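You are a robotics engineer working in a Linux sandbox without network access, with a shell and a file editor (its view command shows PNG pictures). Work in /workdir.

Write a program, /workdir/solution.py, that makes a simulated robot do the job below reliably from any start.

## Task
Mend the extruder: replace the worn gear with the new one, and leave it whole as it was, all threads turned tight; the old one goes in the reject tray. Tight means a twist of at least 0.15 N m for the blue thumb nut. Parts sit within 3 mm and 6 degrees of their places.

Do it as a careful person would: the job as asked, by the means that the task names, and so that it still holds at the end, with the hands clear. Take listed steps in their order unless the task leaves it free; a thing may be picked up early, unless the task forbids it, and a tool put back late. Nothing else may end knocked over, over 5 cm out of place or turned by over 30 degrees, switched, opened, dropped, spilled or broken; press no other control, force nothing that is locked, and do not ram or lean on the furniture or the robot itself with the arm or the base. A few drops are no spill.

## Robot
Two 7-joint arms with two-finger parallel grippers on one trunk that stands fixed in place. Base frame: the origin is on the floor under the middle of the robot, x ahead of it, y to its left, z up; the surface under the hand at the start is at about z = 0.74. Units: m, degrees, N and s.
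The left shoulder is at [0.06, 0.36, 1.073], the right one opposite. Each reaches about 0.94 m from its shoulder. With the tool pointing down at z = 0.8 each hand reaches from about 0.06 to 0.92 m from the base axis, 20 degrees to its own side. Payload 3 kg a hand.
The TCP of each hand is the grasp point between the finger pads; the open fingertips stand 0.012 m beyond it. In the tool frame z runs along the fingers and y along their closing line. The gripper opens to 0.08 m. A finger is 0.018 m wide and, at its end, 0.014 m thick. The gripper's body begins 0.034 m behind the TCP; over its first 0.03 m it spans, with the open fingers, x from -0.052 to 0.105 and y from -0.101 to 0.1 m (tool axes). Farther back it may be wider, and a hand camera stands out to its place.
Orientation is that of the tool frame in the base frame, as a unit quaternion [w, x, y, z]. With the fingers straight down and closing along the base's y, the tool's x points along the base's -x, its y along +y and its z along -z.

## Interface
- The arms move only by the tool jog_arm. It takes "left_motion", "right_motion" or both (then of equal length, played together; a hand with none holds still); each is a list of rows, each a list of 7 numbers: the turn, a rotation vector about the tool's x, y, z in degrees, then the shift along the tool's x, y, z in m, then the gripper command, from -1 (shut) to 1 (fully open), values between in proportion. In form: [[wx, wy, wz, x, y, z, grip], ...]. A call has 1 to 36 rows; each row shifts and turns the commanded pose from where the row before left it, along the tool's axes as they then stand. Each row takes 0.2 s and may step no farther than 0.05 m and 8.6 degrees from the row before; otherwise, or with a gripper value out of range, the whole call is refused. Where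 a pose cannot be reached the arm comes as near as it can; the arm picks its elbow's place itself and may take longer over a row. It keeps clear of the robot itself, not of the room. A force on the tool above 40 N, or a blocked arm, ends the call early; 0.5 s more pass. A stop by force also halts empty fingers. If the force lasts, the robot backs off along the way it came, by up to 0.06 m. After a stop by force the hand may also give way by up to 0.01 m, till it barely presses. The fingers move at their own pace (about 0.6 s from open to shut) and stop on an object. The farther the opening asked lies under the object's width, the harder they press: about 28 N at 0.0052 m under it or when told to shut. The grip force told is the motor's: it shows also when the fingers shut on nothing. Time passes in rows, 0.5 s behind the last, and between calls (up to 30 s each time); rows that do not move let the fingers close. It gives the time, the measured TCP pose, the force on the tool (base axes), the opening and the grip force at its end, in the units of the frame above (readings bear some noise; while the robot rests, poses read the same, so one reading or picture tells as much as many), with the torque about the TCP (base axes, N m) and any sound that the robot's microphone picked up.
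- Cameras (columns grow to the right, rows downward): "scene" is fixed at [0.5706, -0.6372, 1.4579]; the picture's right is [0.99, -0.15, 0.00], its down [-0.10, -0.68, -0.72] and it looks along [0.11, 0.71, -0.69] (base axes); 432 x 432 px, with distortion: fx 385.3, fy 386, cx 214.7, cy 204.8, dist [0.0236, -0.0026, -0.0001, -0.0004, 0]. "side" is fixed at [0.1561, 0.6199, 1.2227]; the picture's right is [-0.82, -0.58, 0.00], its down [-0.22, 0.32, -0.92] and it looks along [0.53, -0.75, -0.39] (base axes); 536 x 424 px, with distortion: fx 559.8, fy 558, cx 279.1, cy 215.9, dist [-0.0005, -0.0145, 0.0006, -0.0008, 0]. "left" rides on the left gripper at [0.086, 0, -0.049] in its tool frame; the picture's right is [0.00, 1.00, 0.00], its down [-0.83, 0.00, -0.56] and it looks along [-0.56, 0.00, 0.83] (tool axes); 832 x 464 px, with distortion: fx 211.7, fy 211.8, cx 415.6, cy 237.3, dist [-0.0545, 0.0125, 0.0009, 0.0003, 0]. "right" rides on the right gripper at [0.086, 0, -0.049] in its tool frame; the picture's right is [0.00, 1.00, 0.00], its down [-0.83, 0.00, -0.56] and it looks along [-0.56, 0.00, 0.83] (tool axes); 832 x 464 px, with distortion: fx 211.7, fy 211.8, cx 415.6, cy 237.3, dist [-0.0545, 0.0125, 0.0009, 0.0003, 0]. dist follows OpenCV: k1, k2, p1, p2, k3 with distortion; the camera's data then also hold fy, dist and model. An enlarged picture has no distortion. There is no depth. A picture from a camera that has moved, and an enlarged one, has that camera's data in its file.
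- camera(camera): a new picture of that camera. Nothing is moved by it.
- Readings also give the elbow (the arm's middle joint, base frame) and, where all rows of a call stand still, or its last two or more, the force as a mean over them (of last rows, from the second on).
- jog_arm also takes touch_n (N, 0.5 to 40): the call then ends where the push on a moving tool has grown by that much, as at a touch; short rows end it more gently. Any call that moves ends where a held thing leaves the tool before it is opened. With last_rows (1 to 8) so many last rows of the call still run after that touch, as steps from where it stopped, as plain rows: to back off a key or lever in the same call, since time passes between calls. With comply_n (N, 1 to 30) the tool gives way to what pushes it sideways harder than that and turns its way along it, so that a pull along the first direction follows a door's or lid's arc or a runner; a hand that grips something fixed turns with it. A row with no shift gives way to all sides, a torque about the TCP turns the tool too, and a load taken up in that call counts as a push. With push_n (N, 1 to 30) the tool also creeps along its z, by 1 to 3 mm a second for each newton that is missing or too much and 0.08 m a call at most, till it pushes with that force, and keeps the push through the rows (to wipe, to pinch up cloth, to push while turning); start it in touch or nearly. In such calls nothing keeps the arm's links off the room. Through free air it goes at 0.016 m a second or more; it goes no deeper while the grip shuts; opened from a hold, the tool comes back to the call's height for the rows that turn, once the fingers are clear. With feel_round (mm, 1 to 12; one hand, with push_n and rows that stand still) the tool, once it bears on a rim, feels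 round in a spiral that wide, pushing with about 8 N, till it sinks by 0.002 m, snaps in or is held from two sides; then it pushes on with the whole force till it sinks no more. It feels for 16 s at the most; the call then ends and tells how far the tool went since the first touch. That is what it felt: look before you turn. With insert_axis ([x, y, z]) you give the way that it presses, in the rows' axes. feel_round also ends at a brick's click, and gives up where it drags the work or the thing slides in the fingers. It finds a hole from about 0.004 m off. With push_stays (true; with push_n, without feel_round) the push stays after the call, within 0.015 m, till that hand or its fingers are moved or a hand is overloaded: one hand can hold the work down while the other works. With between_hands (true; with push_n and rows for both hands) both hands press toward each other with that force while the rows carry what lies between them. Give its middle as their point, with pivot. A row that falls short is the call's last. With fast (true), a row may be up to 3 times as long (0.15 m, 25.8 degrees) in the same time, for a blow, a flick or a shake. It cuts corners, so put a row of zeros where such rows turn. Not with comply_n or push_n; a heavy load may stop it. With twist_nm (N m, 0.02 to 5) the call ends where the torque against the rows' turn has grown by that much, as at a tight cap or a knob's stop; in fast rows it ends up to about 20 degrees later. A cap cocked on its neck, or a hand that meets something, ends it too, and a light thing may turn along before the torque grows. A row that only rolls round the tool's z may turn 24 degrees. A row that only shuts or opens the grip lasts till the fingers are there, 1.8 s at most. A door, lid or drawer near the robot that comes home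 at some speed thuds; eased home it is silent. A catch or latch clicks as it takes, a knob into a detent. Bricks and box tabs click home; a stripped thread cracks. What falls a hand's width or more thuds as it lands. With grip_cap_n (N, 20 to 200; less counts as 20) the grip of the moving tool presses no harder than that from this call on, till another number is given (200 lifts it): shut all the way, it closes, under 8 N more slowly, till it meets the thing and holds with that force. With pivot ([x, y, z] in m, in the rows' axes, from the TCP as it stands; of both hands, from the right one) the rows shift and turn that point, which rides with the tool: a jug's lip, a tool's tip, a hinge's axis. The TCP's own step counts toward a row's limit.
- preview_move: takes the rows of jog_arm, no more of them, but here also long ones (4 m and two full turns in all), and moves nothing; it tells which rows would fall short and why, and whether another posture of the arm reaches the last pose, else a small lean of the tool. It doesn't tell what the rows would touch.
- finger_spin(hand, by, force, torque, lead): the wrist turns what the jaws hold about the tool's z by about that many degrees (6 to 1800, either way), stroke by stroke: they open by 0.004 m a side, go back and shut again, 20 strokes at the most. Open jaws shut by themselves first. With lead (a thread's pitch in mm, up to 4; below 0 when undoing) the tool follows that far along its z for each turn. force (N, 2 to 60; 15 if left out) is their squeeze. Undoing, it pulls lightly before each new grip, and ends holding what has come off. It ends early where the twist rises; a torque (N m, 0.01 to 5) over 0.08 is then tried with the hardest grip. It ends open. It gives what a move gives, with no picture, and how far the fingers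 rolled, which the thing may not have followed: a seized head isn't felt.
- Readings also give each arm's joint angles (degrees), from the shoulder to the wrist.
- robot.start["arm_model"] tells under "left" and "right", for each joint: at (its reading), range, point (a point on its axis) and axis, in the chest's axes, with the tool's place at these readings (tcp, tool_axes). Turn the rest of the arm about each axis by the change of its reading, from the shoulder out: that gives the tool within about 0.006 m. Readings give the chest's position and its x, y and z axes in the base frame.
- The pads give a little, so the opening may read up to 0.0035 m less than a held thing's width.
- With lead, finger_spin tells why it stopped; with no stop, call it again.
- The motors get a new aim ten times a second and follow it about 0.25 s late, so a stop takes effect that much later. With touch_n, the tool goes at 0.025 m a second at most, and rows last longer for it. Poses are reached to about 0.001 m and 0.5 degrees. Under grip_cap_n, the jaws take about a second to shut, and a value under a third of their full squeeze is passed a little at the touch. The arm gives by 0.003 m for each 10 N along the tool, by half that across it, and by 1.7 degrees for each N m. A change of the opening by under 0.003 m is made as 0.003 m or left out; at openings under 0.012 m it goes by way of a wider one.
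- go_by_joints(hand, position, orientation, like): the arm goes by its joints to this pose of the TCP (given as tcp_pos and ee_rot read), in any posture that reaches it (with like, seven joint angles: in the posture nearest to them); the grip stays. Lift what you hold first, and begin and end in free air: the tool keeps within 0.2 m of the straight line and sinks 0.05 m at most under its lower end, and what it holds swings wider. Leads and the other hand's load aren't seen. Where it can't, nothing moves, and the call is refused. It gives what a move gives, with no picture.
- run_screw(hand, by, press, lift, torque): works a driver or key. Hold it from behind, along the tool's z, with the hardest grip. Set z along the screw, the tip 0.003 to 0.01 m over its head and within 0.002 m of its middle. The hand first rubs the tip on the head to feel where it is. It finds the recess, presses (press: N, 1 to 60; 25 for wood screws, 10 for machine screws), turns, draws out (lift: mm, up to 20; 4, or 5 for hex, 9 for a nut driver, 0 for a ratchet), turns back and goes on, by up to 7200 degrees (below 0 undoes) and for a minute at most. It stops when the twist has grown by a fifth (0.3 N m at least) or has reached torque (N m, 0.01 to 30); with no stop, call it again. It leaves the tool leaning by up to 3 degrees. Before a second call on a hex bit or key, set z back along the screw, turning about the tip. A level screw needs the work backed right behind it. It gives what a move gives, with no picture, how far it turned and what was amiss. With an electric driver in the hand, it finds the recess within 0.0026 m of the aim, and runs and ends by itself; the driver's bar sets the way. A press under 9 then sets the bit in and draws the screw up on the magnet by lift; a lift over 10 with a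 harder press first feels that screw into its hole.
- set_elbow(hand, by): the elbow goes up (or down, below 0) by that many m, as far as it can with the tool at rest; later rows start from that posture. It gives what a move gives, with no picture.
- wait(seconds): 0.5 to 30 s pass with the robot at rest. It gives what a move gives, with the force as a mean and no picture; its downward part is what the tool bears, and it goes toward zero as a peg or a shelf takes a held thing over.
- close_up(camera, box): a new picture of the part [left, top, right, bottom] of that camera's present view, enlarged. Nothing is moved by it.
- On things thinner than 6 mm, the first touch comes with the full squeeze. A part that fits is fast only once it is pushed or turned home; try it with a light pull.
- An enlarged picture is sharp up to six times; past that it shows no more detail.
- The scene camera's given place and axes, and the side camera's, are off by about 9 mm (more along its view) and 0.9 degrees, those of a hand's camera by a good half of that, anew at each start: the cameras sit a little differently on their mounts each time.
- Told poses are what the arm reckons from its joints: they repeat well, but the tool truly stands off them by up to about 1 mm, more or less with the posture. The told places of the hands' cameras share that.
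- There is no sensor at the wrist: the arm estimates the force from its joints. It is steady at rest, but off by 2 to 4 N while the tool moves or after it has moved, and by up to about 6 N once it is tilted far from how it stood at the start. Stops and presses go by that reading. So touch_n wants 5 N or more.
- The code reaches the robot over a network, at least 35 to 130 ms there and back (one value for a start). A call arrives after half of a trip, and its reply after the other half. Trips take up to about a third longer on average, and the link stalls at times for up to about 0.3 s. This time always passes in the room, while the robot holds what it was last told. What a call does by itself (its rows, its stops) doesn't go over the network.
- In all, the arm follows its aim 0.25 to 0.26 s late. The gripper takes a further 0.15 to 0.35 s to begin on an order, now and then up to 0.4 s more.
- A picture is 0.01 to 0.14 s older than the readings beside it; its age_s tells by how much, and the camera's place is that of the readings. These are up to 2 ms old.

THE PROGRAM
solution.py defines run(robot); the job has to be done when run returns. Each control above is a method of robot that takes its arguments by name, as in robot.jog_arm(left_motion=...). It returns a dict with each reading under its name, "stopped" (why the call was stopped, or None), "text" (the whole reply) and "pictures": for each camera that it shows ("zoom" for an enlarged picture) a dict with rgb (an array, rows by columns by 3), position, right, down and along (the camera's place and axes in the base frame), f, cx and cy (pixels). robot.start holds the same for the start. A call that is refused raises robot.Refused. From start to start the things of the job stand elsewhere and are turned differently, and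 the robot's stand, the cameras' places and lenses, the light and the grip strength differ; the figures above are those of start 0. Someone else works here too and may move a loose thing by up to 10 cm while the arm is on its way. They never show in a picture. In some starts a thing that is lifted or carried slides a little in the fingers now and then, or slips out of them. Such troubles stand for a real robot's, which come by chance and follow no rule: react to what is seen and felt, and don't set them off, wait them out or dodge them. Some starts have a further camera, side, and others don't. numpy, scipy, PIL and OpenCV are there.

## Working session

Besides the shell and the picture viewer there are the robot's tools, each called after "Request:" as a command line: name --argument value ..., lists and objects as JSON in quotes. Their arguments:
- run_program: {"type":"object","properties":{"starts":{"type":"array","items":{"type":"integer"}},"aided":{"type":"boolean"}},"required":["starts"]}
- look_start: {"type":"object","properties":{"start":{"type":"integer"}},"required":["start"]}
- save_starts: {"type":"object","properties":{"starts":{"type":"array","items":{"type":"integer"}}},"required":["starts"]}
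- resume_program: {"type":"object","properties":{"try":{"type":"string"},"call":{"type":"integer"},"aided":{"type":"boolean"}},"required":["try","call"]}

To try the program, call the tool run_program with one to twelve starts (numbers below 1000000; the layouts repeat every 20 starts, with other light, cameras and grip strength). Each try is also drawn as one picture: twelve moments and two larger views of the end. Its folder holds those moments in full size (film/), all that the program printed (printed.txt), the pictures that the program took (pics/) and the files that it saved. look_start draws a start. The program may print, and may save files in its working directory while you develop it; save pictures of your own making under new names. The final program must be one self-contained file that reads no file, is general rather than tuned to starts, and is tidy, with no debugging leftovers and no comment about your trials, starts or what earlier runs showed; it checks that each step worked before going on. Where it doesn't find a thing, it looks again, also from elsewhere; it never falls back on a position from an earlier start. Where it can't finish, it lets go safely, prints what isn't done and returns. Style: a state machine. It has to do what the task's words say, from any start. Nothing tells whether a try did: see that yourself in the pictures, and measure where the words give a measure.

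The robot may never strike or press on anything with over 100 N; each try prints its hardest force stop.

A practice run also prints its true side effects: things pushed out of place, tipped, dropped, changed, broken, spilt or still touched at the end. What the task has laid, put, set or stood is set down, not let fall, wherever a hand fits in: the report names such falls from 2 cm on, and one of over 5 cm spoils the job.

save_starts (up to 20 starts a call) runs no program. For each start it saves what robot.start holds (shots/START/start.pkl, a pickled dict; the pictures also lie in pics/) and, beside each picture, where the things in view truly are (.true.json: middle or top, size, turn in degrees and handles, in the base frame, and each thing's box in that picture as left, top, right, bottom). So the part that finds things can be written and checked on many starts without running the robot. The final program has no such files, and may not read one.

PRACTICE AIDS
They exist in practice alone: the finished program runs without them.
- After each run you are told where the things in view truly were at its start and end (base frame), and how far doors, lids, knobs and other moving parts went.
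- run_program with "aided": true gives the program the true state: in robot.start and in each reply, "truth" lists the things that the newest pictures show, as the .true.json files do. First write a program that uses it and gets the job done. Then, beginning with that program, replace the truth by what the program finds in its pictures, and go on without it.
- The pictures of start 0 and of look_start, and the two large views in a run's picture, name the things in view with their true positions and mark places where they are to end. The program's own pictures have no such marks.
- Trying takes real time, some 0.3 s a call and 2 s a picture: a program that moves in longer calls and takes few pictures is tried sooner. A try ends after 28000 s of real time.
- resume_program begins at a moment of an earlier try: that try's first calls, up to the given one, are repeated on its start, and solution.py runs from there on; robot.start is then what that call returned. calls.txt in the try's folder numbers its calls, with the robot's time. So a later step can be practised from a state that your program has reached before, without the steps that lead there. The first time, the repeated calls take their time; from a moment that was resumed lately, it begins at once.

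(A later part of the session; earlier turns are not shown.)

```bash
cd /workdir && cat src/2_hand.py src/3_bench.py
```

```text
# ---------------------------------------------------------------- hands

class Mishap(Exception):
    """A step went wrong in a way that another attempt may mend."""


class GiveUp(Exception):
    """The job can't be finished."""


def split(m):
    """A hand's pose as its yaw and its lean, a rotation vector in the axes that the yaw leaves."""
    yaw = heading(m)
    return yaw, turn_of(pose(turn=(0, 0, -yaw)) @ m)


class Hand:
    """One arm with its gripper and camera."""

    TRAVEL, CARRY, CAREFUL, CREEP = 0.04, 0.025, 0.005, 0.002  # m for each row of 0.2 s
    WIDE_OPEN = 0.08

    def __init__(self, robot, side, yaws, home_yaw):
        self.robot, self.side, self.yaws, self.home_yaw = robot, side, yaws, home_yaw
        self.reading = robot.start
        self.asked = self.WIDE_OPEN
        self.load = None
        self.calibrated = False
        picture = robot.start['pictures'][side]
        camera = np.eye(4)
        camera[:3] = np.column_stack([picture[key] for key in ('right', 'down', 'along', 'position')])
        camera[:3, :3] = Rotation.from_matrix(camera[:3, :3]).as_matrix()
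        self.mount = inverse(self.pose) @ camera
        self.lens = np.array([[picture['f'], 0, picture['cx']], [0, picture['f'], picture['cy']], [0, 0, 1]])
        self.distortion = np.array(picture.get('dist', [0] * 5), float)
        self.picture_size = np.array(np.shape(picture['rgb'])[1::-1])

    def read(self, name):
        return np.array(self.reading[f'{self.side}_{name}'], float)

    @property
    def pose(self):
        m = pose(self.read('tcp_pos'))
        m[:3, :3] = Rotation.from_quat(np.roll(self.read('ee_rot'), -1)).as_matrix()
        return m @ TOOL

    @property
    def position(self):
        return self.read('tcp_pos')

    @property
    def opening(self):
        return float(self.read('opening'))

    @property
    def push(self):
        """The upward force on the hand."""
        return self.read('wrist_force')[2]

    @property
    def twist(self):
        """The torque on the hand about the vertical."""
        return self.read('moment')[2]

    def unwound(self, yaw):
        return wrap(yaw, np.mean(self.yaws))

    @property
    def yaw(self):
        return self.unwound(heading(self.pose))

    def can_turn_to(self, yaw):
        return self.yaws[0] <= self.unwound(yaw) <= self.yaws[1]

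    def heard(self, sound):
        return any('heard' in line and sound in line for line in self.reading['text'].splitlines())

    def row(self, step=np.eye(4)):
        """The row for a step in the hand's own axes."""
        step = TOOL @ step @ TOOL
        return [float(v) for v in (*turn_of(step), *step[:3, 3], 2 * self.asked / self.WIDE_OPEN - 1)]

    def play(self, rows, **options):
        """Run rows. Tells whether a stop that the options ask for ended them."""
        for first in range(0, len(rows), 36):
            try:
                self.reading = self.robot.jog_arm(**{f'{self.side}_motion': rows[first:first + 36]}, **options)
            except self.robot.Refused as refusal:
                raise Mishap(f'a move was refused: {refusal}')
            stopped = self.reading['stopped']
            if self.load and ('left the tool' in (stopped or '') or self.opening < 0.25 * self.load.width):
                part, self.load = self.load, None
                part.lose()
                raise Mishap(f'the {part.name} slipped from the fingers')
            if stopped and not options:
                raise Mishap(f'the {self.side} hand was {stopped}')
            if stopped:
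                return True
        return False

    def path(self, target, pace):
        start = self.pose
        (yaw0, lean0), (yaw1, lean1) = split(start), split(target)
        a = np.array([*start[:3, 3], self.unwound(yaw0), *lean0])
        b = np.array([*target[:3, 3], self.unwound(yaw1), *lean1])
        count = int(max(apart(start, target) / pace, np.linalg.norm((b - a)[3:]) / 7.5)) + 1
        poses = [upright(v[:3], v[3]) @ pose(turn=v[4:]) for v in np.linspace(a, b, count + 1)]
        return [self.row(inverse(here) @ there) for here, there in zip(poses, poses[1:])]

    def go(self, target, pace=None):
        """Go straight to a pose through free air."""
        self.play(self.path(target, pace or (self.CARRY if self.load else self.TRAVEL)) + [self.row()])

    def reach(self, target, tolerance=0.4 * MM, degrees=0.5):
        """Take out what is left of the error after a move."""
        for _ in range(3):
            if apart(self.pose, target) < tolerance and np.linalg.norm(turn_of(inverse(self.pose) @ target)) < degrees:
                return
            self.go(target, self.CAREFUL)
        if apart(self.pose, target) > 2 * MM:
            raise Mishap(f'the {self.side} hand does not get to its aim')

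    def feel(self, target, force=8, pace=CAREFUL):
        """Go slowly to a pose. Tells whether a touch ended the move before."""
        return self.play(self.path(target, pace), touch_n=force)

    def approach(self, target):
        """Go slowly to a pose that should be free."""
        if self.feel(target, 10):
            raise Mishap(f'the {self.side} hand met something on its way')

    def shift(self, height, pace=CREEP):
        """Move the hand's aim up or down, whatever it bears on."""
        count = int(np.ceil(abs(height) / pace))
        self.play([self.row(pose(self.pose[2, :3] * height / count))] * count)

    def grip(self, opening):
        self.asked = min(opening, self.WIDE_OPEN)
        self.play([self.row()])

    def holds(self, part):
        return -4 * MM < self.opening - part.width < 2 * MM

    def close_on(self, part):
        self.grip(0)
        if not self.holds(part):
            raise Mishap(f'the fingers did not close on the {part.name}')

    def rolling(self, angle, climb=0.0, about=(0, 0, 0)):
        """Rows that turn the hand about its z through a point of its own, and raise it meanwhile."""
        count = max(1, int(np.ceil(abs(angle) / 24)))
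        step = upright(about, angle / count) @ pose(self.pose[2, :3] * climb / count - about)
        return [[0.0, 0.0, float(-angle / count)] + self.row(step)[3:]] * count

    def look(self, points=None, margin=0.01):
        """A picture of the whole view, or one enlarged to take in the points (base frame) and a margin."""
        low, high = np.zeros(2), self.picture_size
        if points is not None:
            seen = apply(inverse(self.pose @ self.mount), points)
            seen[:, 2] = np.maximum(seen[:, 2], 0.4 * np.linalg.norm(seen, axis=1))
            pixels = cv2.projectPoints(seen, np.zeros(3), np.zeros(3), self.lens, self.distortion)[0][:, 0]
            border = margin * self.lens[0, 0] / seen[:, 2].mean()
            low, high = np.clip([pixels.min(0) - border, pixels.max(0) + border], 0, self.picture_size)
            half = np.maximum((high - low) / 2, self.picture_size / 12)
            middle = np.clip((low + high) / 2, half, self.picture_size - half)
            low, high = middle - half, middle + half
        reply = self.robot.close_up(camera=self.side, box=[int(round(v)) for v in (*low, *high)])
        return View(reply['pictures']['zoom'], self)


# ---------------------------------------------------------------- what is known about the bench

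class Thing:
    """A shape at a pose, which may ride on another thing or on a hand."""

    def __init__(self, name, shape):
        self.name, self.shape = name, shape
        self.carrier, self.local, self.known = None, np.eye(4), False

    @property
    def pose(self):
        return self.local if self.carrier is None else self.carrier.pose @ self.local

    def put(self, at, carrier=None):
        self.carrier, self.local, self.known = carrier, at if carrier is None else inverse(carrier.pose) @ at, True

    def lose(self):
        self.put(self.pose)
        self.known = False

    def corners(self):
        return apply(self.pose, self.shape.corners)


class Part(Thing):
    """A part of the extruder. Lengths are in mm: its width in the fingers and its height, how far over its middle
    the TCP holds it, the middle's place on the extruder, and the height of the top of the pin that it goes on.
    """

    def __init__(self, name, shape, width, height, hold, seat, pin_top, fixing=None, yaw=0, period=30):
        super().__init__(name, shape)
        self.width, self.height, self.hold, self.pin_top = width * MM, height * MM, hold * MM, pin_top * MM
        self.seat = upright(np.array(seat) * MM, yaw)
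        self.fixing = fixing
        self.period = period  # turns by this angle leave its outline as it is
        self.round = period < 180
        self.clear_opening = self.width + 0.014
        self.entry = self.pin_top + self.height / 2 - self.seat[2, 3]  # height over the seat where it meets the pin


class Bench:
    """The things on the board, where they were last seen, and where the board was seen to be bare."""

    CELL = 2 * MM

    def __init__(self):
        self.extruder, self.tray, self.board = Thing('extruder', EXTRUDER), Thing('tray', TRAY), Thing('board', BOARD)
        self.worn_gear = Part('worn gear', WORN_GEAR, 18, 16, 12.5, (0, 0, 62), 103)
        self.new_gear = Part('new gear', NEW_GEAR, 18, 16, 12.5, (0, 0, 62), 103)
        self.bearing = Part('bearing', BEARING, 22, 7, 9.5, (0, 0, 73.5), 103)
        self.cover = Part('cover', COVER, 36, 8, 9, (0, 0, 82), 103, period=180)
        self.nuts = [Part('thumb nut', NUT, 24, 14, 7.5, (x, 0, 93), 91.3, 'thread') for x in (-STUD, STUD)]
        self.wheel = Part('feed wheel', WHEEL, 30, 14, 6, (0, 0, 100), 103, 'push fit', yaw=15)
        self.fitted = [self.worn_gear, self.bearing, self.cover, *self.nuts, self.wheel]
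        for part in self.fitted:
            part.put(part.seat, self.extruder)
        self.parts = self.fitted + [self.new_gear]
        self.cells = grid(steps(0.37, self.CELL), steps(0.145, self.CELL)).reshape(371, 145, 3)
        self.bare = np.zeros(self.cells.shape[:2], bool)
        self.cluttered = self.bare.copy()

    @property
    def level(self):
        """The height of the board's top."""
        return self.extruder.pose[2, 3] if self.extruder.known else TABLE + BOARD_THICKNESS

    def placed(self, *skipped):
        """The shapes and poses of the things on the board, but for some."""
        return [(t.shape, t.pose) for t in (self.extruder, self.tray, *self.parts) if t.known and t not in skipped]

    def assembly(self):
        return [self.extruder] + [part for part in self.parts if part.known and part.carrier is self.extruder]

    def assembly_members(self):
        """The shapes that show of the extruder, with their poses in its frame."""
        parts = self.assembly()[1:]
        if self.cover in parts:
            parts = [part for part in parts if part.seat[2, 3] >= self.cover.seat[2, 3]]
        return [(EXTRUDER, np.eye(4))] + [(part.shape, part.local) for part in parts]

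    def note_clutter(self, view):
        """Note where a view shows bare board, and where it shows sharp edges that belong to no known thing."""
        back = inverse(view.camera)
        seen = apply(back @ self.board.pose, self.cells)
        pixels, per_mm = view.pixels(seen), MM * view.f / (view.camera[2, 3] - self.level)
        covered = np.zeros(view.rgb.shape[:2], np.uint8)
        for shape, at in self.placed() + [(view.fingers, view.hand_pose)]:
            for solid in shape.solids:
                corners = apply(back @ at, solid.corners)
                corners = view.pixels(corners[corners[:, 2] > 0.002]).astype(np.int32)
                if len(corners) > 2:
                    cv2.fillConvexPoly(covered, cv2.convexHull(corners), 255)
        sharp = abs(np.log((view.soft(1.0) + 20) / (view.soft(2.5) + 20))).mean(axis=2) > 0.04
        sharp = cv2.morphologyEx(sharp.astype(np.uint8) * 255, cv2.MORPH_OPEN, np.ones((2, 2), np.uint8))
        covered, sharp = (sample(cv2.dilate(mask, np.ones((2 * int(by * per_mm) + 3,) * 2, np.uint8)), pixels) > 0
                          for mask, by in ((covered, 4), (sharp, 1)))
        fresh = view.shows(pixels) & ~covered & (seen[..., 2] > 0.02) & (np.linalg.norm(seen, axis=-1) < 0.36)
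        self.bare[fresh], self.cluttered[fresh] = ~sharp[fresh], sharp[fresh]

    def under_fingers(self, hand_pose, opening, margin):
        """The board's cells that lie under the open fingers."""
        x, y, _ = np.moveaxis(apply(inverse(upright(hand_pose[:3, 3], heading(hand_pose))) @ self.board.pose, self.cells), -1, 0)
        return (abs(x) < 0.009 + margin) & (abs(abs(y) - opening / 2 - 0.007) < 0.007 + margin)

    def under(self, part, at, margin):
        """The board's cells that lie under a part."""
        x, y, _ = np.moveaxis(apply(inverse(at) @ self.board.pose, self.cells), -1, 0)
        length, width, _ = part.shape.corners.max(axis=0)
        return np.hypot(x, y) < length + margin if part.round else (abs(x) < length + margin) & (abs(y) < width + margin)

    def clearance(self, hand_pose, opening, *skipped):
        """How near the hand comes to a known thing on its way down to a pose."""
        bulk = hand_bulk(round(opening, 3))
        near = [(shape, at) for shape, at in self.placed(*skipped) if apart(at, hand_pose) < 0.25]
        return min([1] + [gap(bulk, raised(hand_pose, lift), *item) for item in near for lift in (0, 0.02, 0.04)])

    def overhang(self, hand_pose):
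        """How far the hand juts out over the board's far edge, behind which other things stand."""
        across = self.board.pose[:3, 1] * np.sign(self.board.pose[0, 1])
        corners = apply(hand_pose, hand_bulk(0.08).corners) - self.board.pose[:3, 3]
        return max(0.0, (corners @ across).max() - BOARD.corners[:, 1].max())

    def fits_at(self, part, at, margin):
        """Whether the part and the fingers round it have bare board at this pose."""
        hold = raised(at, part.hold)
        room = self.under(part, at, margin) | self.under_fingers(hold, part.clear_opening, margin)
        return self.bare[room].all() and self.clearance(hold, part.clear_opening, part) > margin

    def parking_place(self, part, hand):
        """The bare place nearest to the extruder, on the hand's side, that leaves room to take up every part."""
        taken = ~self.bare
        for other in self.parts:
            if other.known and other.carrier is None and other is not part:
                taken |= self.under(other, other.pose, 0.008)
                taken |= self.under_fingers(other.pose, other.clear_opening, 0.002)
        if part is not self.cover and self.cover.carrier is self.extruder:
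            reserved = self.place_among(taken, self.cover, hand, farthest=True)
            if reserved is not None:
                taken |= self.under(self.cover, reserved, 0.008)
                taken |= self.under_fingers(reserved, self.cover.clear_opening, 0.002)
        place = self.place_among(taken, part, hand)
        return place if place is not None else self.place_among(~self.bare, part, hand)

    def place_among(self, taken, part, hand, farthest=False):
        yaw = wrap(heading(self.board.pose), hand.home_yaw, 180) + heading(part.seat)
        middle = upright(self.board.pose[:3, 3], yaw)
        print_ = self.under(part, middle, 0.007) | self.under_fingers(middle, part.clear_opening, 0.006)
        crowded = cv2.filter2D(np.pad(taken, 40, constant_values=True).astype(np.float32), -1,
                               print_[145:226, 32:113].astype(np.float32))[40:-40, 40:-40] > 0.5
        spots = apply(self.board.pose, self.cells[::3, ::3][~crowded[::3, ::3]])
        offsets = spots - self.extruder.pose[:3, 3]
        order = np.argsort(abs(offsets[:, 1]) + 0.1 * abs(offsets[:, 0]))
        for i in order[::-1] if farthest else order:
            at = upright((*spots[i, :2], self.level + part.height / 2), yaw)
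            hold = raised(at, part.hold)
            if (offsets[i, 1] * hand.home_yaw < 0 and abs(offsets[i, 1]) > 0.125 and self.overhang(hold) < 0.02
                    and self.clearance(hold, part.clear_opening, part) > 0.01):
                return at
        return None
```

```bash
cd /workdir && cat src/4_job.py
```

```text
# ---------------------------------------------------------------- the job

class State(Enum):
    SURVEY = auto()    # find the extruder, the board, the tray and the new gear
    NEXT = auto()      # choose the next move and the hand for it
    TAKE_OFF = auto()  # take a part off the extruder
    PICK_UP = auto()   # take up a loose part
    SEARCH = auto()    # look for a part that is not where it was
    PARK = auto()      # set the held part down on the board
    REJECT = auto()    # set the held part down in the tray
    FIT = auto()       # put the held part on its pin and make it fast
    RECOVER = auto()   # get clear after a mishap
    INSPECT = auto()   # look the finished work over
    LEAVE = auto()     # let go and take the hands away
    END = auto()


# Heights of the TCP over the board.
CARRYING, VIEWING, OVERVIEW, RESTING = 0.14, 0.155, 0.21, 0.35
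HOVER = 0.045  # the hand stops this far over a grip to look

LEAD = 1 * MM / 360  # of the studs' thread, for each degree
FLUTE = 30
STROKE = 240
STROKE_YAWS = (-190, 50)
TIGHT = 0.15
ATTEMPTS = 8
GOOD = 0.6  # the support from which an outline counts as seen


class Job:
    def __init__(self, robot):
        self.robot = robot
        self.bench = bench = Bench()
        self.left = Hand(robot, 'left', (-200, 70), -90)
        self.right = Hand(robot, 'right', (-170, 100), 90)
        self.hand = self.left
        over_gear = bench.fitted[1:]
        self.moves = [(part, State.PARK) for part in reversed(over_gear)] + [(bench.worn_gear, State.REJECT)]
        self.moves += [(part, State.FIT) for part in [bench.new_gear] + over_gear]
        self.attempts = 0
        self.problem = None

    @property
    def part(self):
        return self.moves[0][0]

    @property
    def goal(self):
        return self.moves[0][1]

    def run(self):
        handlers = {state: getattr(self, state.name.lower()) for state in State if state is not State.END}
        state = State.SURVEY
        while state is not State.END:
            try:
                state = handlers[state]()
            except Mishap as mishap:
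                print(f'{state.name}: {mishap}')
                self.problem, self.attempts = mishap, self.attempts + 1
                state = State.RECOVER if self.attempts < ATTEMPTS else State.LEAVE
            except GiveUp as reason:
                self.problem, state = reason, State.LEAVE

    # ------------------------------------------------------------ states

    def survey(self):
        bench, hand = self.bench, self.left
        self.rest(self.right)
        for x, y in ((0.54, 0.05), (0.44, 0.05), (0.54, 0.25), (0.54, -0.1)):
            self.travel(upright((x, y, bench.level + RESTING), 0))
            view = hand.look()
            if self.recognise_extruder(view):
                break
        else:
            raise GiveUp('the extruder was not found')
        self.find_board(view)
        self.find_tray(view, bench.board.pose, 0.36)
        views = [self.look_down_on(bench.extruder.pose[:3, 3] + [x, y, 0]) for x, y in ((0, 0.18), (0, 0.28))]
        for view in views:
            if not bench.new_gear.known:
                self.spot(view, bench.new_gear)
        for view in views:
            bench.note_clutter(view)
        return State.NEXT

    def next(self):
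        if not self.moves:
            return State.INSPECT
        hand = self.right if self.goal is State.REJECT else self.left
        if hand is not self.hand:
            self.rest(self.hand)
            self.hand = hand
        if not hand.calibrated and not self.calibrate():
            raise Mishap(f'the {hand.side} camera does not show the extruder')
        if not self.part.known:
            return State.SEARCH
        return State.TAKE_OFF if self.part.carrier is self.bench.extruder else State.PICK_UP

    def take_off(self):
        part, hand = self.part, self.hand
        self.travel(self.station(), part.clear_opening)
        self.find_extruder()
        if not self.see_on_pin(part):
            part.lose()
            raise Mishap(f'the {part.name} is not on the extruder')
        hold = raised(self.aligned(part.pose, part), part.hold)
        self.travel(self.above(hold))
        self.close_on(part, hold)
        if part.fixing == 'thread':
            self.unscrew(part)
        elif part.fixing == 'push fit':
            self.pull_off(part)
        self.take(part)
        self.lift()
        return self.goal

    def pick_up(self):
        part, hand, bench = self.part, self.hand, self.bench
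        for _ in range(3):
            hold = self.plan_grip(part)
            hover = raised(hold, HOVER)
            if apart(hand.pose, hover) > 0.015 or abs(wrap(heading(hand.pose) - heading(hover))) > 10:
                self.travel(self.above(hover), part.clear_opening)
                hand.approach(hover)
            if not self.see_loose(part):
                part.lose()
                raise Mishap(f'the {part.name} is not where it was')
            hold = self.plan_grip(part)
            if apart(hand.pose, raised(hold, HOVER)) < 0.015 and abs(wrap(heading(hand.pose) - heading(hold))) < 10:
                break
        else:
            raise Mishap(f'the {part.name} does not stay put')
        self.close_on(part, hold)
        self.take(part)
        self.lift()
        return self.goal

    def search(self):
        part, bench = self.part, self.bench
        last = part.pose[:3, 3] if part.pose[2, 3] else bench.extruder.pose[:3, 3] + [0, 0.2, 0]
        self.travel(self.station(), Hand.WIDE_OPEN)
        self.find_extruder()
        if self.see_on_pin(part):
            return State.NEXT
        places = sorted(apply(bench.board.pose, grid(steps(0.3, 0.15), [0])), key=lambda p: np.linalg.norm(p - last))
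        for turn in (0, 90, -90):
            for place in [last] + places:
                if self.spot(self.look_down_on(place, turn), part):
                    return State.NEXT
        raise GiveUp(f'the {part.name} was not found')

    def park(self):
        part, hand, bench = self.hand.load, self.hand, self.bench
        self.check_grip(part)
        for _ in range(5):
            place = bench.parking_place(part, hand)
            if place is None:
                raise GiveUp(f'there is no bare place for the {part.name}')
            hold = place @ inverse(part.local)
            if part.round:
                self.travel(self.above(hold))
                hand.approach(raised(hold, HOVER))
            else:
                self.travel(pose((-0.085, 0, 0)) @ self.above(hold))
            bench.note_clutter(hand.look(apply(place, part.shape.corners), 0.045))
            if bench.fits_at(part, place, 0.003):
                break
        else:
            raise Mishap(f'the places for the {part.name} are taken')
        if not part.round:
            self.travel(self.above(hold))
        self.set_down(part, place)
        return self.finish_move() if self.goal is State.PARK else State.NEXT

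    def reject(self):
        part, hand, bench = self.part, self.hand, self.bench
        self.check_grip(part)
        last = bench.tray.pose if bench.tray.known else pose((0, -0.2, 0)) @ bench.extruder.pose
        for offset in ((0, 0), (0, -0.08), (-0.08, 0), (0, 0.1)):
            self.travel(upright(last[:3, 3] + [*offset, OVERVIEW], hand.home_yaw))
            if self.find_tray(hand.look(), last, 0.15):
                break
        else:
            raise GiveUp('the tray was not found')
        place = self.place_in_tray(part)
        self.travel(self.above(place @ inverse(part.local)))
        hand.approach(raised(place @ inverse(part.local), HOVER + 0.015))
        if not self.find_tray(hand.look(), bench.tray.pose, 0) or apart(self.place_in_tray(part), place) > 0.01:
            raise Mishap('the tray is not where it was')
        self.set_down(part, place)
        return self.finish_move()

    def fit(self):
        part, hand, bench = self.part, self.hand, self.bench
        self.travel(self.station() if part.round else pose((-0.06, 0, 0)) @ self.above(self.station()))
        self.find_extruder()
        self.check_grip(part)
        if tilt(part.local) > (3 if part.fixing == 'thread' else 6) or np.hypot(*part.local[:2, 3]) > 3 * MM \
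                or not -4 * MM < part.local[2, 3] + part.hold < 1.2 * MM:
            print(f'FIT: the {part.name} sits badly in the fingers and is taken up anew')
            self.attempts += 1
            return State.PARK if self.attempts < ATTEMPTS else State.LEAVE
        self.travel(self.above(self.hold_on_pin(part, 0)))
        start = self.hold_on_pin(part, part.entry + 3 * MM)
        hand.approach(start)
        hand.reach(start)
        if part.fixing == 'thread':
            self.start_thread(part)
            self.tighten(part)
        else:
            self.slide_on(part)
        if part.fixing == 'push fit':
            self.press_home(part)
        self.let_go(part, bench.extruder)
        self.travel(self.station())
        self.find_extruder()
        if not self.see_on_pin(part) or not self.is_seated(part):
            raise Mishap(f'the {part.name} is not in its place')
        return self.finish_move()

    def recover(self):
        hand = self.hand
        if hand.load:
            self.lift()
            return self.goal if self.attempts % 2 else State.PARK
        hand.grip(max(hand.asked, hand.opening + 0.012))
        self.rise(self.bench.level + VIEWING)
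        self.robot.wait(seconds=1)
        return State.NEXT if self.bench.board.known else State.SURVEY

    def inspect(self):
        bench = self.bench
        self.travel(self.station(), Hand.WIDE_OPEN)
        self.find_extruder()
        for part in (bench.cover, *bench.nuts, bench.wheel):
            if not self.see_on_pin(part) or not self.is_seated(part):
                raise GiveUp(f'the {part.name} is not in its place')
        self.problem = None
        return State.LEAVE

    def leave(self):
        for hand in (self.hand, self.left, self.right):
            self.hand = hand
            try:
                if hand.load:
                    self.put_away(hand.load)
                hand.grip(max(hand.asked, hand.opening + 0.012))
                self.rest(hand)
            except Mishap as mishap:
                print(f'LEAVE: {mishap}')
        if self.problem is None:
            print('Done: the new gear is in, the extruder is whole and the worn gear is in the reject tray.')
        else:
            left = ', '.join(f'{goal.name.lower()} the {part.name}' for part, goal in self.moves)
            print(f'Not done: {self.problem}. Still to do: {left or "mend that"}.')
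        return State.END

    def finish_move(self):
        self.moves.pop(0)
        self.attempts = 0
        return State.NEXT

    # ------------------------------------------------------------ getting about

    def above(self, at):
        """The same pose at the height for carrying."""
        return raised(at, self.bench.level + CARRYING - at[2, 3])

    def station(self, turn=0):
        """The pose over the shaft from which the hand sees the whole extruder."""
        at = self.bench.extruder.pose
        return upright(at[:3, 3] + [0, 0, VIEWING], wrap(heading(at), self.hand.home_yaw, 180) + turn)

    def aligned(self, at, part):
        """The upright pose that the part's outline shares with this one and that is nearest to its usual one."""
        usual = heading(self.station()) + heading(part.seat)
        return upright(at[:3, 3], wrap(heading(at), usual, part.period))

    def hold_on_pin(self, part, height):
        """The hand's pose that puts the held part this far over its seat."""
        seat = self.aligned(self.bench.extruder.pose @ part.seat, part)
        local = part.local if part.fixing != 'thread' else pose(part.local[:3, 3])
        return raised(seat, height) @ inverse(local)

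    def rise(self, height):
        hand = self.hand
        if hand.position[2] < height - 3 * MM:
            hand.go(raised(hand.pose, height - hand.position[2]), 0.012)

    def travel(self, target, opening=None):
        """Go to a high pose without passing under it or under the height for carrying."""
        hand = self.hand
        self.rise(min(target[2, 3], self.bench.level + CARRYING))
        if opening:
            hand.asked = opening
        hand.go(target)

    def rest(self, hand):
        working, self.hand = self.hand, hand
        height = self.bench.level + RESTING
        self.rise(height - 0.1)
        self.travel(upright((0.45, -0.4 * np.sign(hand.home_yaw), height), heading(hand.pose)))
        self.hand = working

    def look_down_on(self, point, turn=0):
        """A wide picture from over a point, or from as near to that as the board's far edge allows."""
        at = upright((*point[:2], self.bench.level + OVERVIEW), self.hand.home_yaw)
        at = at @ upright((0, 0, 0), turn * np.sign(-self.hand.home_yaw)) @ pose((0.02, 0, 0))
        self.travel(pose((-self.bench.overhang(at), 0, 0)) @ at, Hand.WIDE_OPEN)
        return self.hand.look(apply(pose((*point[:2], self.bench.level)), grid([-0.11, 0.11], [-0.11, 0.11])), 0)

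    # ------------------------------------------------------------ seeing

    def recognise_extruder(self, view):
        """Look for the wheel, then for the rest of the extruder under it, and confirm that from close by."""
        bench = self.bench
        ahead = pose((*(view.hand_pose[:2, 3] + [0.08, 0]), bench.level + bench.wheel.seat[2, 3]))
        near = steps(6 * MM, 3 * MM)
        guesses = [search(view, bench.assembly_members(),
                          [upright((*wheel[:2, 3], bench.level), yaw) for yaw in range(-180, 0, 10)],
                          grid(near, near), 4 * MM)[0]
                   for _, wheel in search_around(view, WHEEL, [ahead], 0.3, 3 * MM)[:5]]
        score, guess = max(guesses, key=lambda item: item[0])
        if score < 0.5:
            return False
        bench.extruder.put(guess)
        bench.extruder.known = self.calibrate()
        return bench.extruder.known

    def calibrate(self):
        """Find the camera's true place on the hand from the fingers and from the extruder seen from three sides."""
        hand, bench = self.hand, self.bench
        members = bench.assembly_members()
        self.travel(self.station(), Hand.WIDE_OPEN)
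        own = hand.look(apply(hand.pose, hand_outline(0.08).points), 0.02)
        around = steps(16 * MM, 2 * MM)
        _, fingers = search(own, [(own.fingers, np.eye(4))], [own.hand_pose], grid(around, around, around), 2 * MM)[0]
        hand.mount = inverse(fingers) @ own.camera
        views = [hand.look(bench.extruder.corners(), 0.025)]
        starts = [bench.extruder.pose @ upright((0, 0, z), yaw) for z in steps(0.015, 0.005) for yaw in steps(9, 3)]
        around = steps(0.021, 3 * MM)
        bench.extruder.put(search(views[0], members, starts, grid(around, around), 3 * MM)[0][1])

        def layout(x):
            mount, at = nudged(hand.mount, x[:6]), nudged(bench.extruder.pose, x[6:])
< truncated lines 349-367 >
... 1.5)]
        _, guess = search(view, [(BOARD, np.eye(4))], starts, grid(around, around), 4 * MM)[0]
        bench.board.put(refine([view], BOARD, guess, bench.placed(), [5 * MM, 5 * MM, 0, 0, 0, 2], 6 * MM)[0])

    def find_tray(self, view, near, radius):
        bench = self.bench
        starts = [upright((*near[:2, 3], bench.level), yaw) for yaw in range(0, 180, 12)]
        others = bench.placed(bench.tray, *[part for part in bench.parts if self.is_in_tray(part)])
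        guesses = [at for _, at in search_around(view, TRAY, starts, radius, 5 * MM)
                   if EXTRUDER.distance(apply(inverse(bench.extruder.pose), at[None, :3, 3]))[0] > 0.03]
        fits = [refine([view], TRAY, at, others, [5 * MM, 5 * MM, 0, 0, 0, 10], 6 * MM) for at in guesses[:4]]
        at, support = max(fits, key=lambda item: item[1], default=(None, 0))
        if support > 0.45:
            bench.tray.put(at)
        return support > 0.45

    def find_extruder(self):
        """Bring the extruder's pose up to date: it stands loose on the board."""
        hand, bench = self.hand, self.bench
        extruder, others = bench.extruder, bench.placed(*bench.assembly())
        for shift, turn in ((0.005, 4), (0.03, 24), (0.12, 24)):
            view = hand.look(extruder.corners(), shift)
            pitch = min(shift / 4, 4 * MM)
            starts = [extruder.pose @ upright((0, 0, 0), yaw) for yaw in steps(turn, 2 if turn < 10 else 4)]
            around = steps(shift, pitch)
            _, guess = search(view, bench.assembly_members(), starts, grid(around, around), pitch, others)[0]
            on_it = [(part.shape, guess @ part.local) for part in bench.assembly()[1:]]
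            at, support = refine([view], EXTRUDER, guess, others + on_it, [2 * MM, 2 * MM, 0.3 * MM, 0, 0, 2])
            if support > GOOD:
                extruder.put(at)
                return
        raise Mishap('the extruder is not where it was')

    def see_on_pin(self, part):
        """Whether the part is on its pin, at whatever height; if so, note where."""
        bench = self.bench
        seat = bench.extruder.pose @ part.seat
        others = bench.placed(part)
        view = self.hand.look(np.concatenate([apply(raised(seat, z), part.shape.corners) for z in (0, part.entry)]), 0.005)
        heights = np.arange(-1 * MM, part.entry + 1 * MM, 1 * MM)
        guesses = search(view, [(part.shape, np.eye(4))], [raised(seat, z) for z in heights], np.zeros((1, 3)), 1.5 * MM, others)
        spread = [0.4 * MM, 0.4 * MM, 2 * MM, 1, 1, 0 if part.round else 1]
        at, support = max((refine([view], part.shape, guess, others, spread, 1.5 * MM) for guess in (seat, guesses[0][1])),
                          key=lambda item: item[1])
        if support > GOOD:
            part.put(at, bench.extruder)
        return support > GOOD

    def is_seated(self, part):
        return apart(part.local, part.seat) < (1.8 if part.round else 2.5) * MM and tilt(part.local) < 3

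    def is_in_tray(self, part):
        x, y, z = apply(inverse(self.bench.tray.pose), part.pose[:3, 3])
        return self.bench.tray.known and part.carrier is None and abs(x) < 0.045 and abs(y) < 0.035 and z < 0.02

    def see_loose(self, part):
        """Whether a loose part is still about where it was; if so, note where, and what is round it."""
        bench = self.bench
        view = self.hand.look(part.corners(), 0.022)
        others = bench.placed(part, *([bench.tray] if self.is_in_tray(part) else []))
        around = steps(0.012, 1.2 * MM)
        starts = [part.pose @ upright((0, 0, 0), yaw) for yaw in ([0] if part.round else steps(6, 2))]
        _, guess = search(view, [(part.shape, np.eye(4))], starts, grid(around, around), 1.2 * MM, others)[0]
        at, support = refine([view], part.shape, guess, others, [2 * MM, 2 * MM, 0.3 * MM, 0, 0, 0 if part.round else 2])
        if support > GOOD:
            part.put(at)
            bench.note_clutter(view)
        return support > GOOD

    def spot(self, view, part):
        """Look for a loose part anywhere in a view, and confirm it in an enlarged one."""
        bench, hand = self.bench, self.hand
        yaws = [0] if part.round else range(0, 180, 6)
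        starts = [upright((*view.hand_pose[:2, 3], bench.level + part.height / 2), hand.home_yaw + heading(part.seat) + yaw)
                  for yaw in yaws]
        others = bench.placed(part)
        guesses = [at for score, at in search_around(view, part.shape, starts, 0.15, 2 * MM)[:12]
                   if score > 0.35 and all(gap(part.shape, at, *other) > -3 * MM for other in others)]
        for guess in guesses[:3]:
            close = hand.look(apply(guess, part.shape.corners))
            at, support = refine([close], part.shape, guess, others, [3 * MM, 3 * MM, 1 * MM, 0, 0, 0 if part.round else 4])
            if support > GOOD:
                part.put(at)
                return True
        return False

    def check_grip(self, part):
        """Measure how the part sits in the fingers."""
        hand = self.hand
        view = hand.look(part.corners(), 0.008)
        starts = [part.pose @ pose(turn=(0, angle, 0)) for angle in steps(18, 3)]
        spread = [2 * MM, 0.3 * MM, 1.5 * MM, 0.7, 3, 0 if part.round else 1]
        at, support = refine([view], part.shape, part.pose, [], spread, 1.5 * MM)
        for way in ((0.55, 0, 0.85), (0, 0, 1), (1, 0, 0)):  # across the line of sight, down, sideways
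            shifts = np.outer(steps(9 * MM, 0.5 * MM), hand.pose[:3, :3] @ way)
            _, guess = search(view, [(part.shape, np.eye(4))], starts, shifts, 1 * MM)[0]
            slid, slid_support = refine([view], part.shape, guess, [], spread, 1.5 * MM)
            if slid_support > support + 0.1:
                at, support = slid, slid_support
        if support < 0.45:
            raise Mishap(f'the {part.name} is not to be made out in the fingers')
        part.put(at, hand)

    # ------------------------------------------------------------ handling

    def plan_grip(self, part):
        """The way to hold a loose part that is nearest to the usual one and keeps the hand clear of other things."""
        hand, bench = self.hand, self.bench
        usual = self.aligned(part.pose, part)
        skipped = [part] + ([bench.tray] if self.is_in_tray(part) else [])
        options = []
        for turn in np.arange(-180, 180, part.period):
            hold = raised(usual @ upright((0, 0, 0), turn), part.hold)
            if hand.can_turn_to(heading(hold)):
                room = bench.clearance(hold, part.clear_opening, *skipped)
                clutter = bench.cluttered[bench.under_fingers(hold, part.clear_opening, 0.002)].sum()
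                cost = abs(turn) + 30 * min(clutter, 10) + 1e4 * max(0, bench.overhang(hold) - 0.025) + 4e4 * max(0, 0.005 - room)
                if room > 0:
                    options.append((cost, hold))
        if not options:
            raise GiveUp(f'the {part.name} lies where the hand does not fit')
        return min(options, key=lambda option: option[0])[1]

    def close_on(self, part, hold):
        hand = self.hand
        over = raised(hold, 0.02 + part.entry * (part.carrier is self.bench.extruder) * 0.5)
        hand.approach(over)
        hand.reach(over, 0.6 * MM)
        hand.approach(hold)
        hand.reach(hold, 0.5 * MM)
        hand.close_on(part)

    def take(self, part):
        """From now on the part rides with the hand."""
        hand = self.hand
        local = inverse(hand.pose) @ part.pose
        part.carrier, part.local = hand, pose((local[0, 3], 0, local[2, 3]))
        hand.load = part

    def lift(self):
        """Lift the held part to the height for carrying, without dragging along what it may hang on."""
        hand = self.hand
        if hand.position[2] < self.bench.level + CARRYING - 3 * MM and hand.feel(self.above(hand.pose), 9):
            part = hand.load
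            self.let_go(part, None)
            part.lose()
            raise Mishap(f'the {part.name} is stuck')

    def let_go(self, part, carrier):
        hand = self.hand
        if hand.load:
            part.put(part.pose, carrier)
        hand.load = None
        hand.grip(part.clear_opening)

    def set_down(self, part, place):
        """Lower the part till it stands at the place, let go, and see that it stays there."""
        hand = self.hand
        hold = place @ inverse(part.local)
        hand.approach(raised(hold, 5 * MM))
        if not hand.feel(raised(hold, -8 * MM), 5, hand.CREEP) or hand.position[2] > hold[2, 3] + 3 * MM:
            raise Mishap(f'the {part.name} did not come to stand')
        self.let_go(part, None)
        part.put(place)
        self.rise(hold[2, 3] + HOVER)
        if not self.see_loose(part):
            part.lose()
            raise Mishap(f'the {part.name} is not where it was set down')

    def place_in_tray(self, part):
        return upright(self.bench.tray.pose[:3, 3] + [0, 0, TRAY_FLOOR + part.height / 2], self.hand.home_yaw)

    def put_away(self, part):
        """Set the held part down on a bare place or, for want of one, on whatever is under it."""
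        hand, bench = self.hand, self.bench
        place = bench.parking_place(part, hand)
        if place is not None:
            self.lift()
            self.travel(self.above(place))
        hand.feel(raised(hand.pose, TABLE - hand.position[2]), 6, hand.CREEP)
        self.let_go(part, None)

    def height_over_seat(self, part):
        return part.pose[2, 3] - (self.bench.extruder.pose @ part.seat)[2, 3]

    def comes_up(self, distance):
        """Pull lightly. Tells whether the hand follows; if it does not, ease off again."""
        hand = self.hand
        before = hand.position[2]
        hand.shift(distance)
        if hand.position[2] - before > 0.6 * distance:
            return True
        hand.shift(-distance)
        return False

    def pull_off(self, part):
        hand = self.hand
        before = hand.position[2]
        hand.shift(0.014)
        if hand.position[2] - before < 0.011:
            raise Mishap(f'the {part.name} does not come off')
        part.put(raised(part.pose, hand.position[2] - before), self.bench.extruder)

    def regrip_nut(self, part, yaw):
        """Open, turn back to a yaw with the TCP over the nut, and shut again."""
        hand = self.hand
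        hand.asked = part.width + 0.011
        hand.play([hand.row()] + hand.rolling(yaw - hand.yaw))
        hand.reach(upright(raised(part.pose, part.hold)[:3, 3], yaw), 1 * MM, 1.5)
        hand.close_on(part)

    def turn_nut(self, part, angle, **options):
        """Turn the held nut along its thread. Tells whether the twist stopped it."""
        hand, before = self.hand, self.hand.yaw
        height = self.height_over_seat(part)
        climb = np.clip(height + angle * LEAD, 0, part.entry) - height
        stopped = hand.play(hand.rolling(angle, climb), **options)
        part.put(raised(part.pose, climb * (hand.yaw - before) / angle), self.bench.extruder)
        if not hand.holds(part):
            raise Mishap(f'the fingers slipped off the {part.name}')
        return stopped

    def unscrew(self, part):
        first = wrap(heading(self.station()), STROKE_YAWS[0], FLUTE)
        for _ in range(13):
            self.regrip_nut(part, first)
            self.turn_nut(part, STROKE)
            if self.height_over_seat(part) > part.entry - 1.5 * MM and self.comes_up(3 * MM):
                part.put(raised(part.pose, 3 * MM), self.bench.extruder)
                return
        raise Mishap(f'the {part.name} does not come off')

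    def slide_on(self, part):
        """Lower the part over its pin, feeling round for the hole where it bears on the pin's top."""
        hand = self.hand
        slow = 10 * MM if part.fixing else 5 * MM
        for tries_left in (2, 1, 0):
            height = self.height_over_seat(part)
            if height < slow + 1 * MM or not hand.feel(raised(hand.pose, slow - height)):
                hand.feel(raised(hand.pose, -5 * MM - self.height_over_seat(part)), 6, hand.CREEP)
            if self.height_over_seat(part) < 7.5 * MM:
                return
            if tries_left:
                down = -(hand.pose @ TOOL)[2, :3]
                hand.play([hand.row()] * 4, push_n=10, feel_round=4, insert_axis=[float(v) for v in down])
        raise Mishap(f'the {part.name} does not go on its pin')

    def press_home(self, part):
        hand = self.hand
        snapped = False
        for _ in range(10):
            hand.shift(-2 * MM)
            snapped = snapped or hand.heard('snap')
            if hand.push > 30 or snapped and hand.push > 18:
                break
        for _ in range(10):
            if hand.push < 3:
                break
            hand.shift(2 * MM)
        hand.load = None
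        part.put(self.bench.extruder.pose @ part.seat, self.bench.extruder)
        if self.comes_up(2.5 * MM):
            self.take(part)
            raise Mishap(f'the {part.name} does not hold')

    def start_thread(self, part):
        """Set the nut on its stud, turn it a little, and try with a pull that the thread has caught."""
        hand, extruder = self.hand, self.bench.extruder
        touched = hand.feel(raised(hand.pose, -10 * MM), 5, hand.CREEP)
        if not touched or abs(self.height_over_seat(part) - part.entry) > 2.5 * MM:
            raise Mishap(f'the {part.name} does not sit on its stud')
        hand.play(hand.rolling(-STROKE / 2, -STROKE / 2 * LEAD, (*part.local[:2, 3], 0)))
        if self.comes_up(4.5 * MM):
            raise Mishap(f'the thread of the {part.name} did not catch')
        hand.load = None
        part.put(raised(extruder.pose @ part.seat, part.entry - STROKE / 2 * LEAD), extruder)

    def tighten(self, part):
        """Run the nut down in long strokes, then turn it on in small steps till the twist has risen.

        Single readings of the twist are rough, so their mean is compared with that of the freely running nut.
        """
        hand = self.hand
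        first = wrap(heading(self.station()), STROKE_YAWS[1], FLUTE)
        free = [hand.twist]
        for _ in range(12):
            self.regrip_nut(part, first)
            stroke = min(STROKE, FLUTE * (int(self.height_over_seat(part) / LEAD / FLUTE) - 3))
            if stroke > 0 and not self.turn_nut(part, -stroke, twist_nm=0.35):
                free.append(hand.twist)
                continue
            twists = []
            while hand.yaw > first - STROKE:
                self.turn_nut(part, -4)
                (free if stroke <= 0 and self.height_over_seat(part) > 50 * LEAD else twists).append(hand.twist)
                if len(twists) >= 10 and np.mean(twists[-10:]) - np.mean(free) >= TIGHT:
                    return
        raise Mishap(f'the {part.name} does not come tight')


def run(robot):
    Job(robot).run()
```

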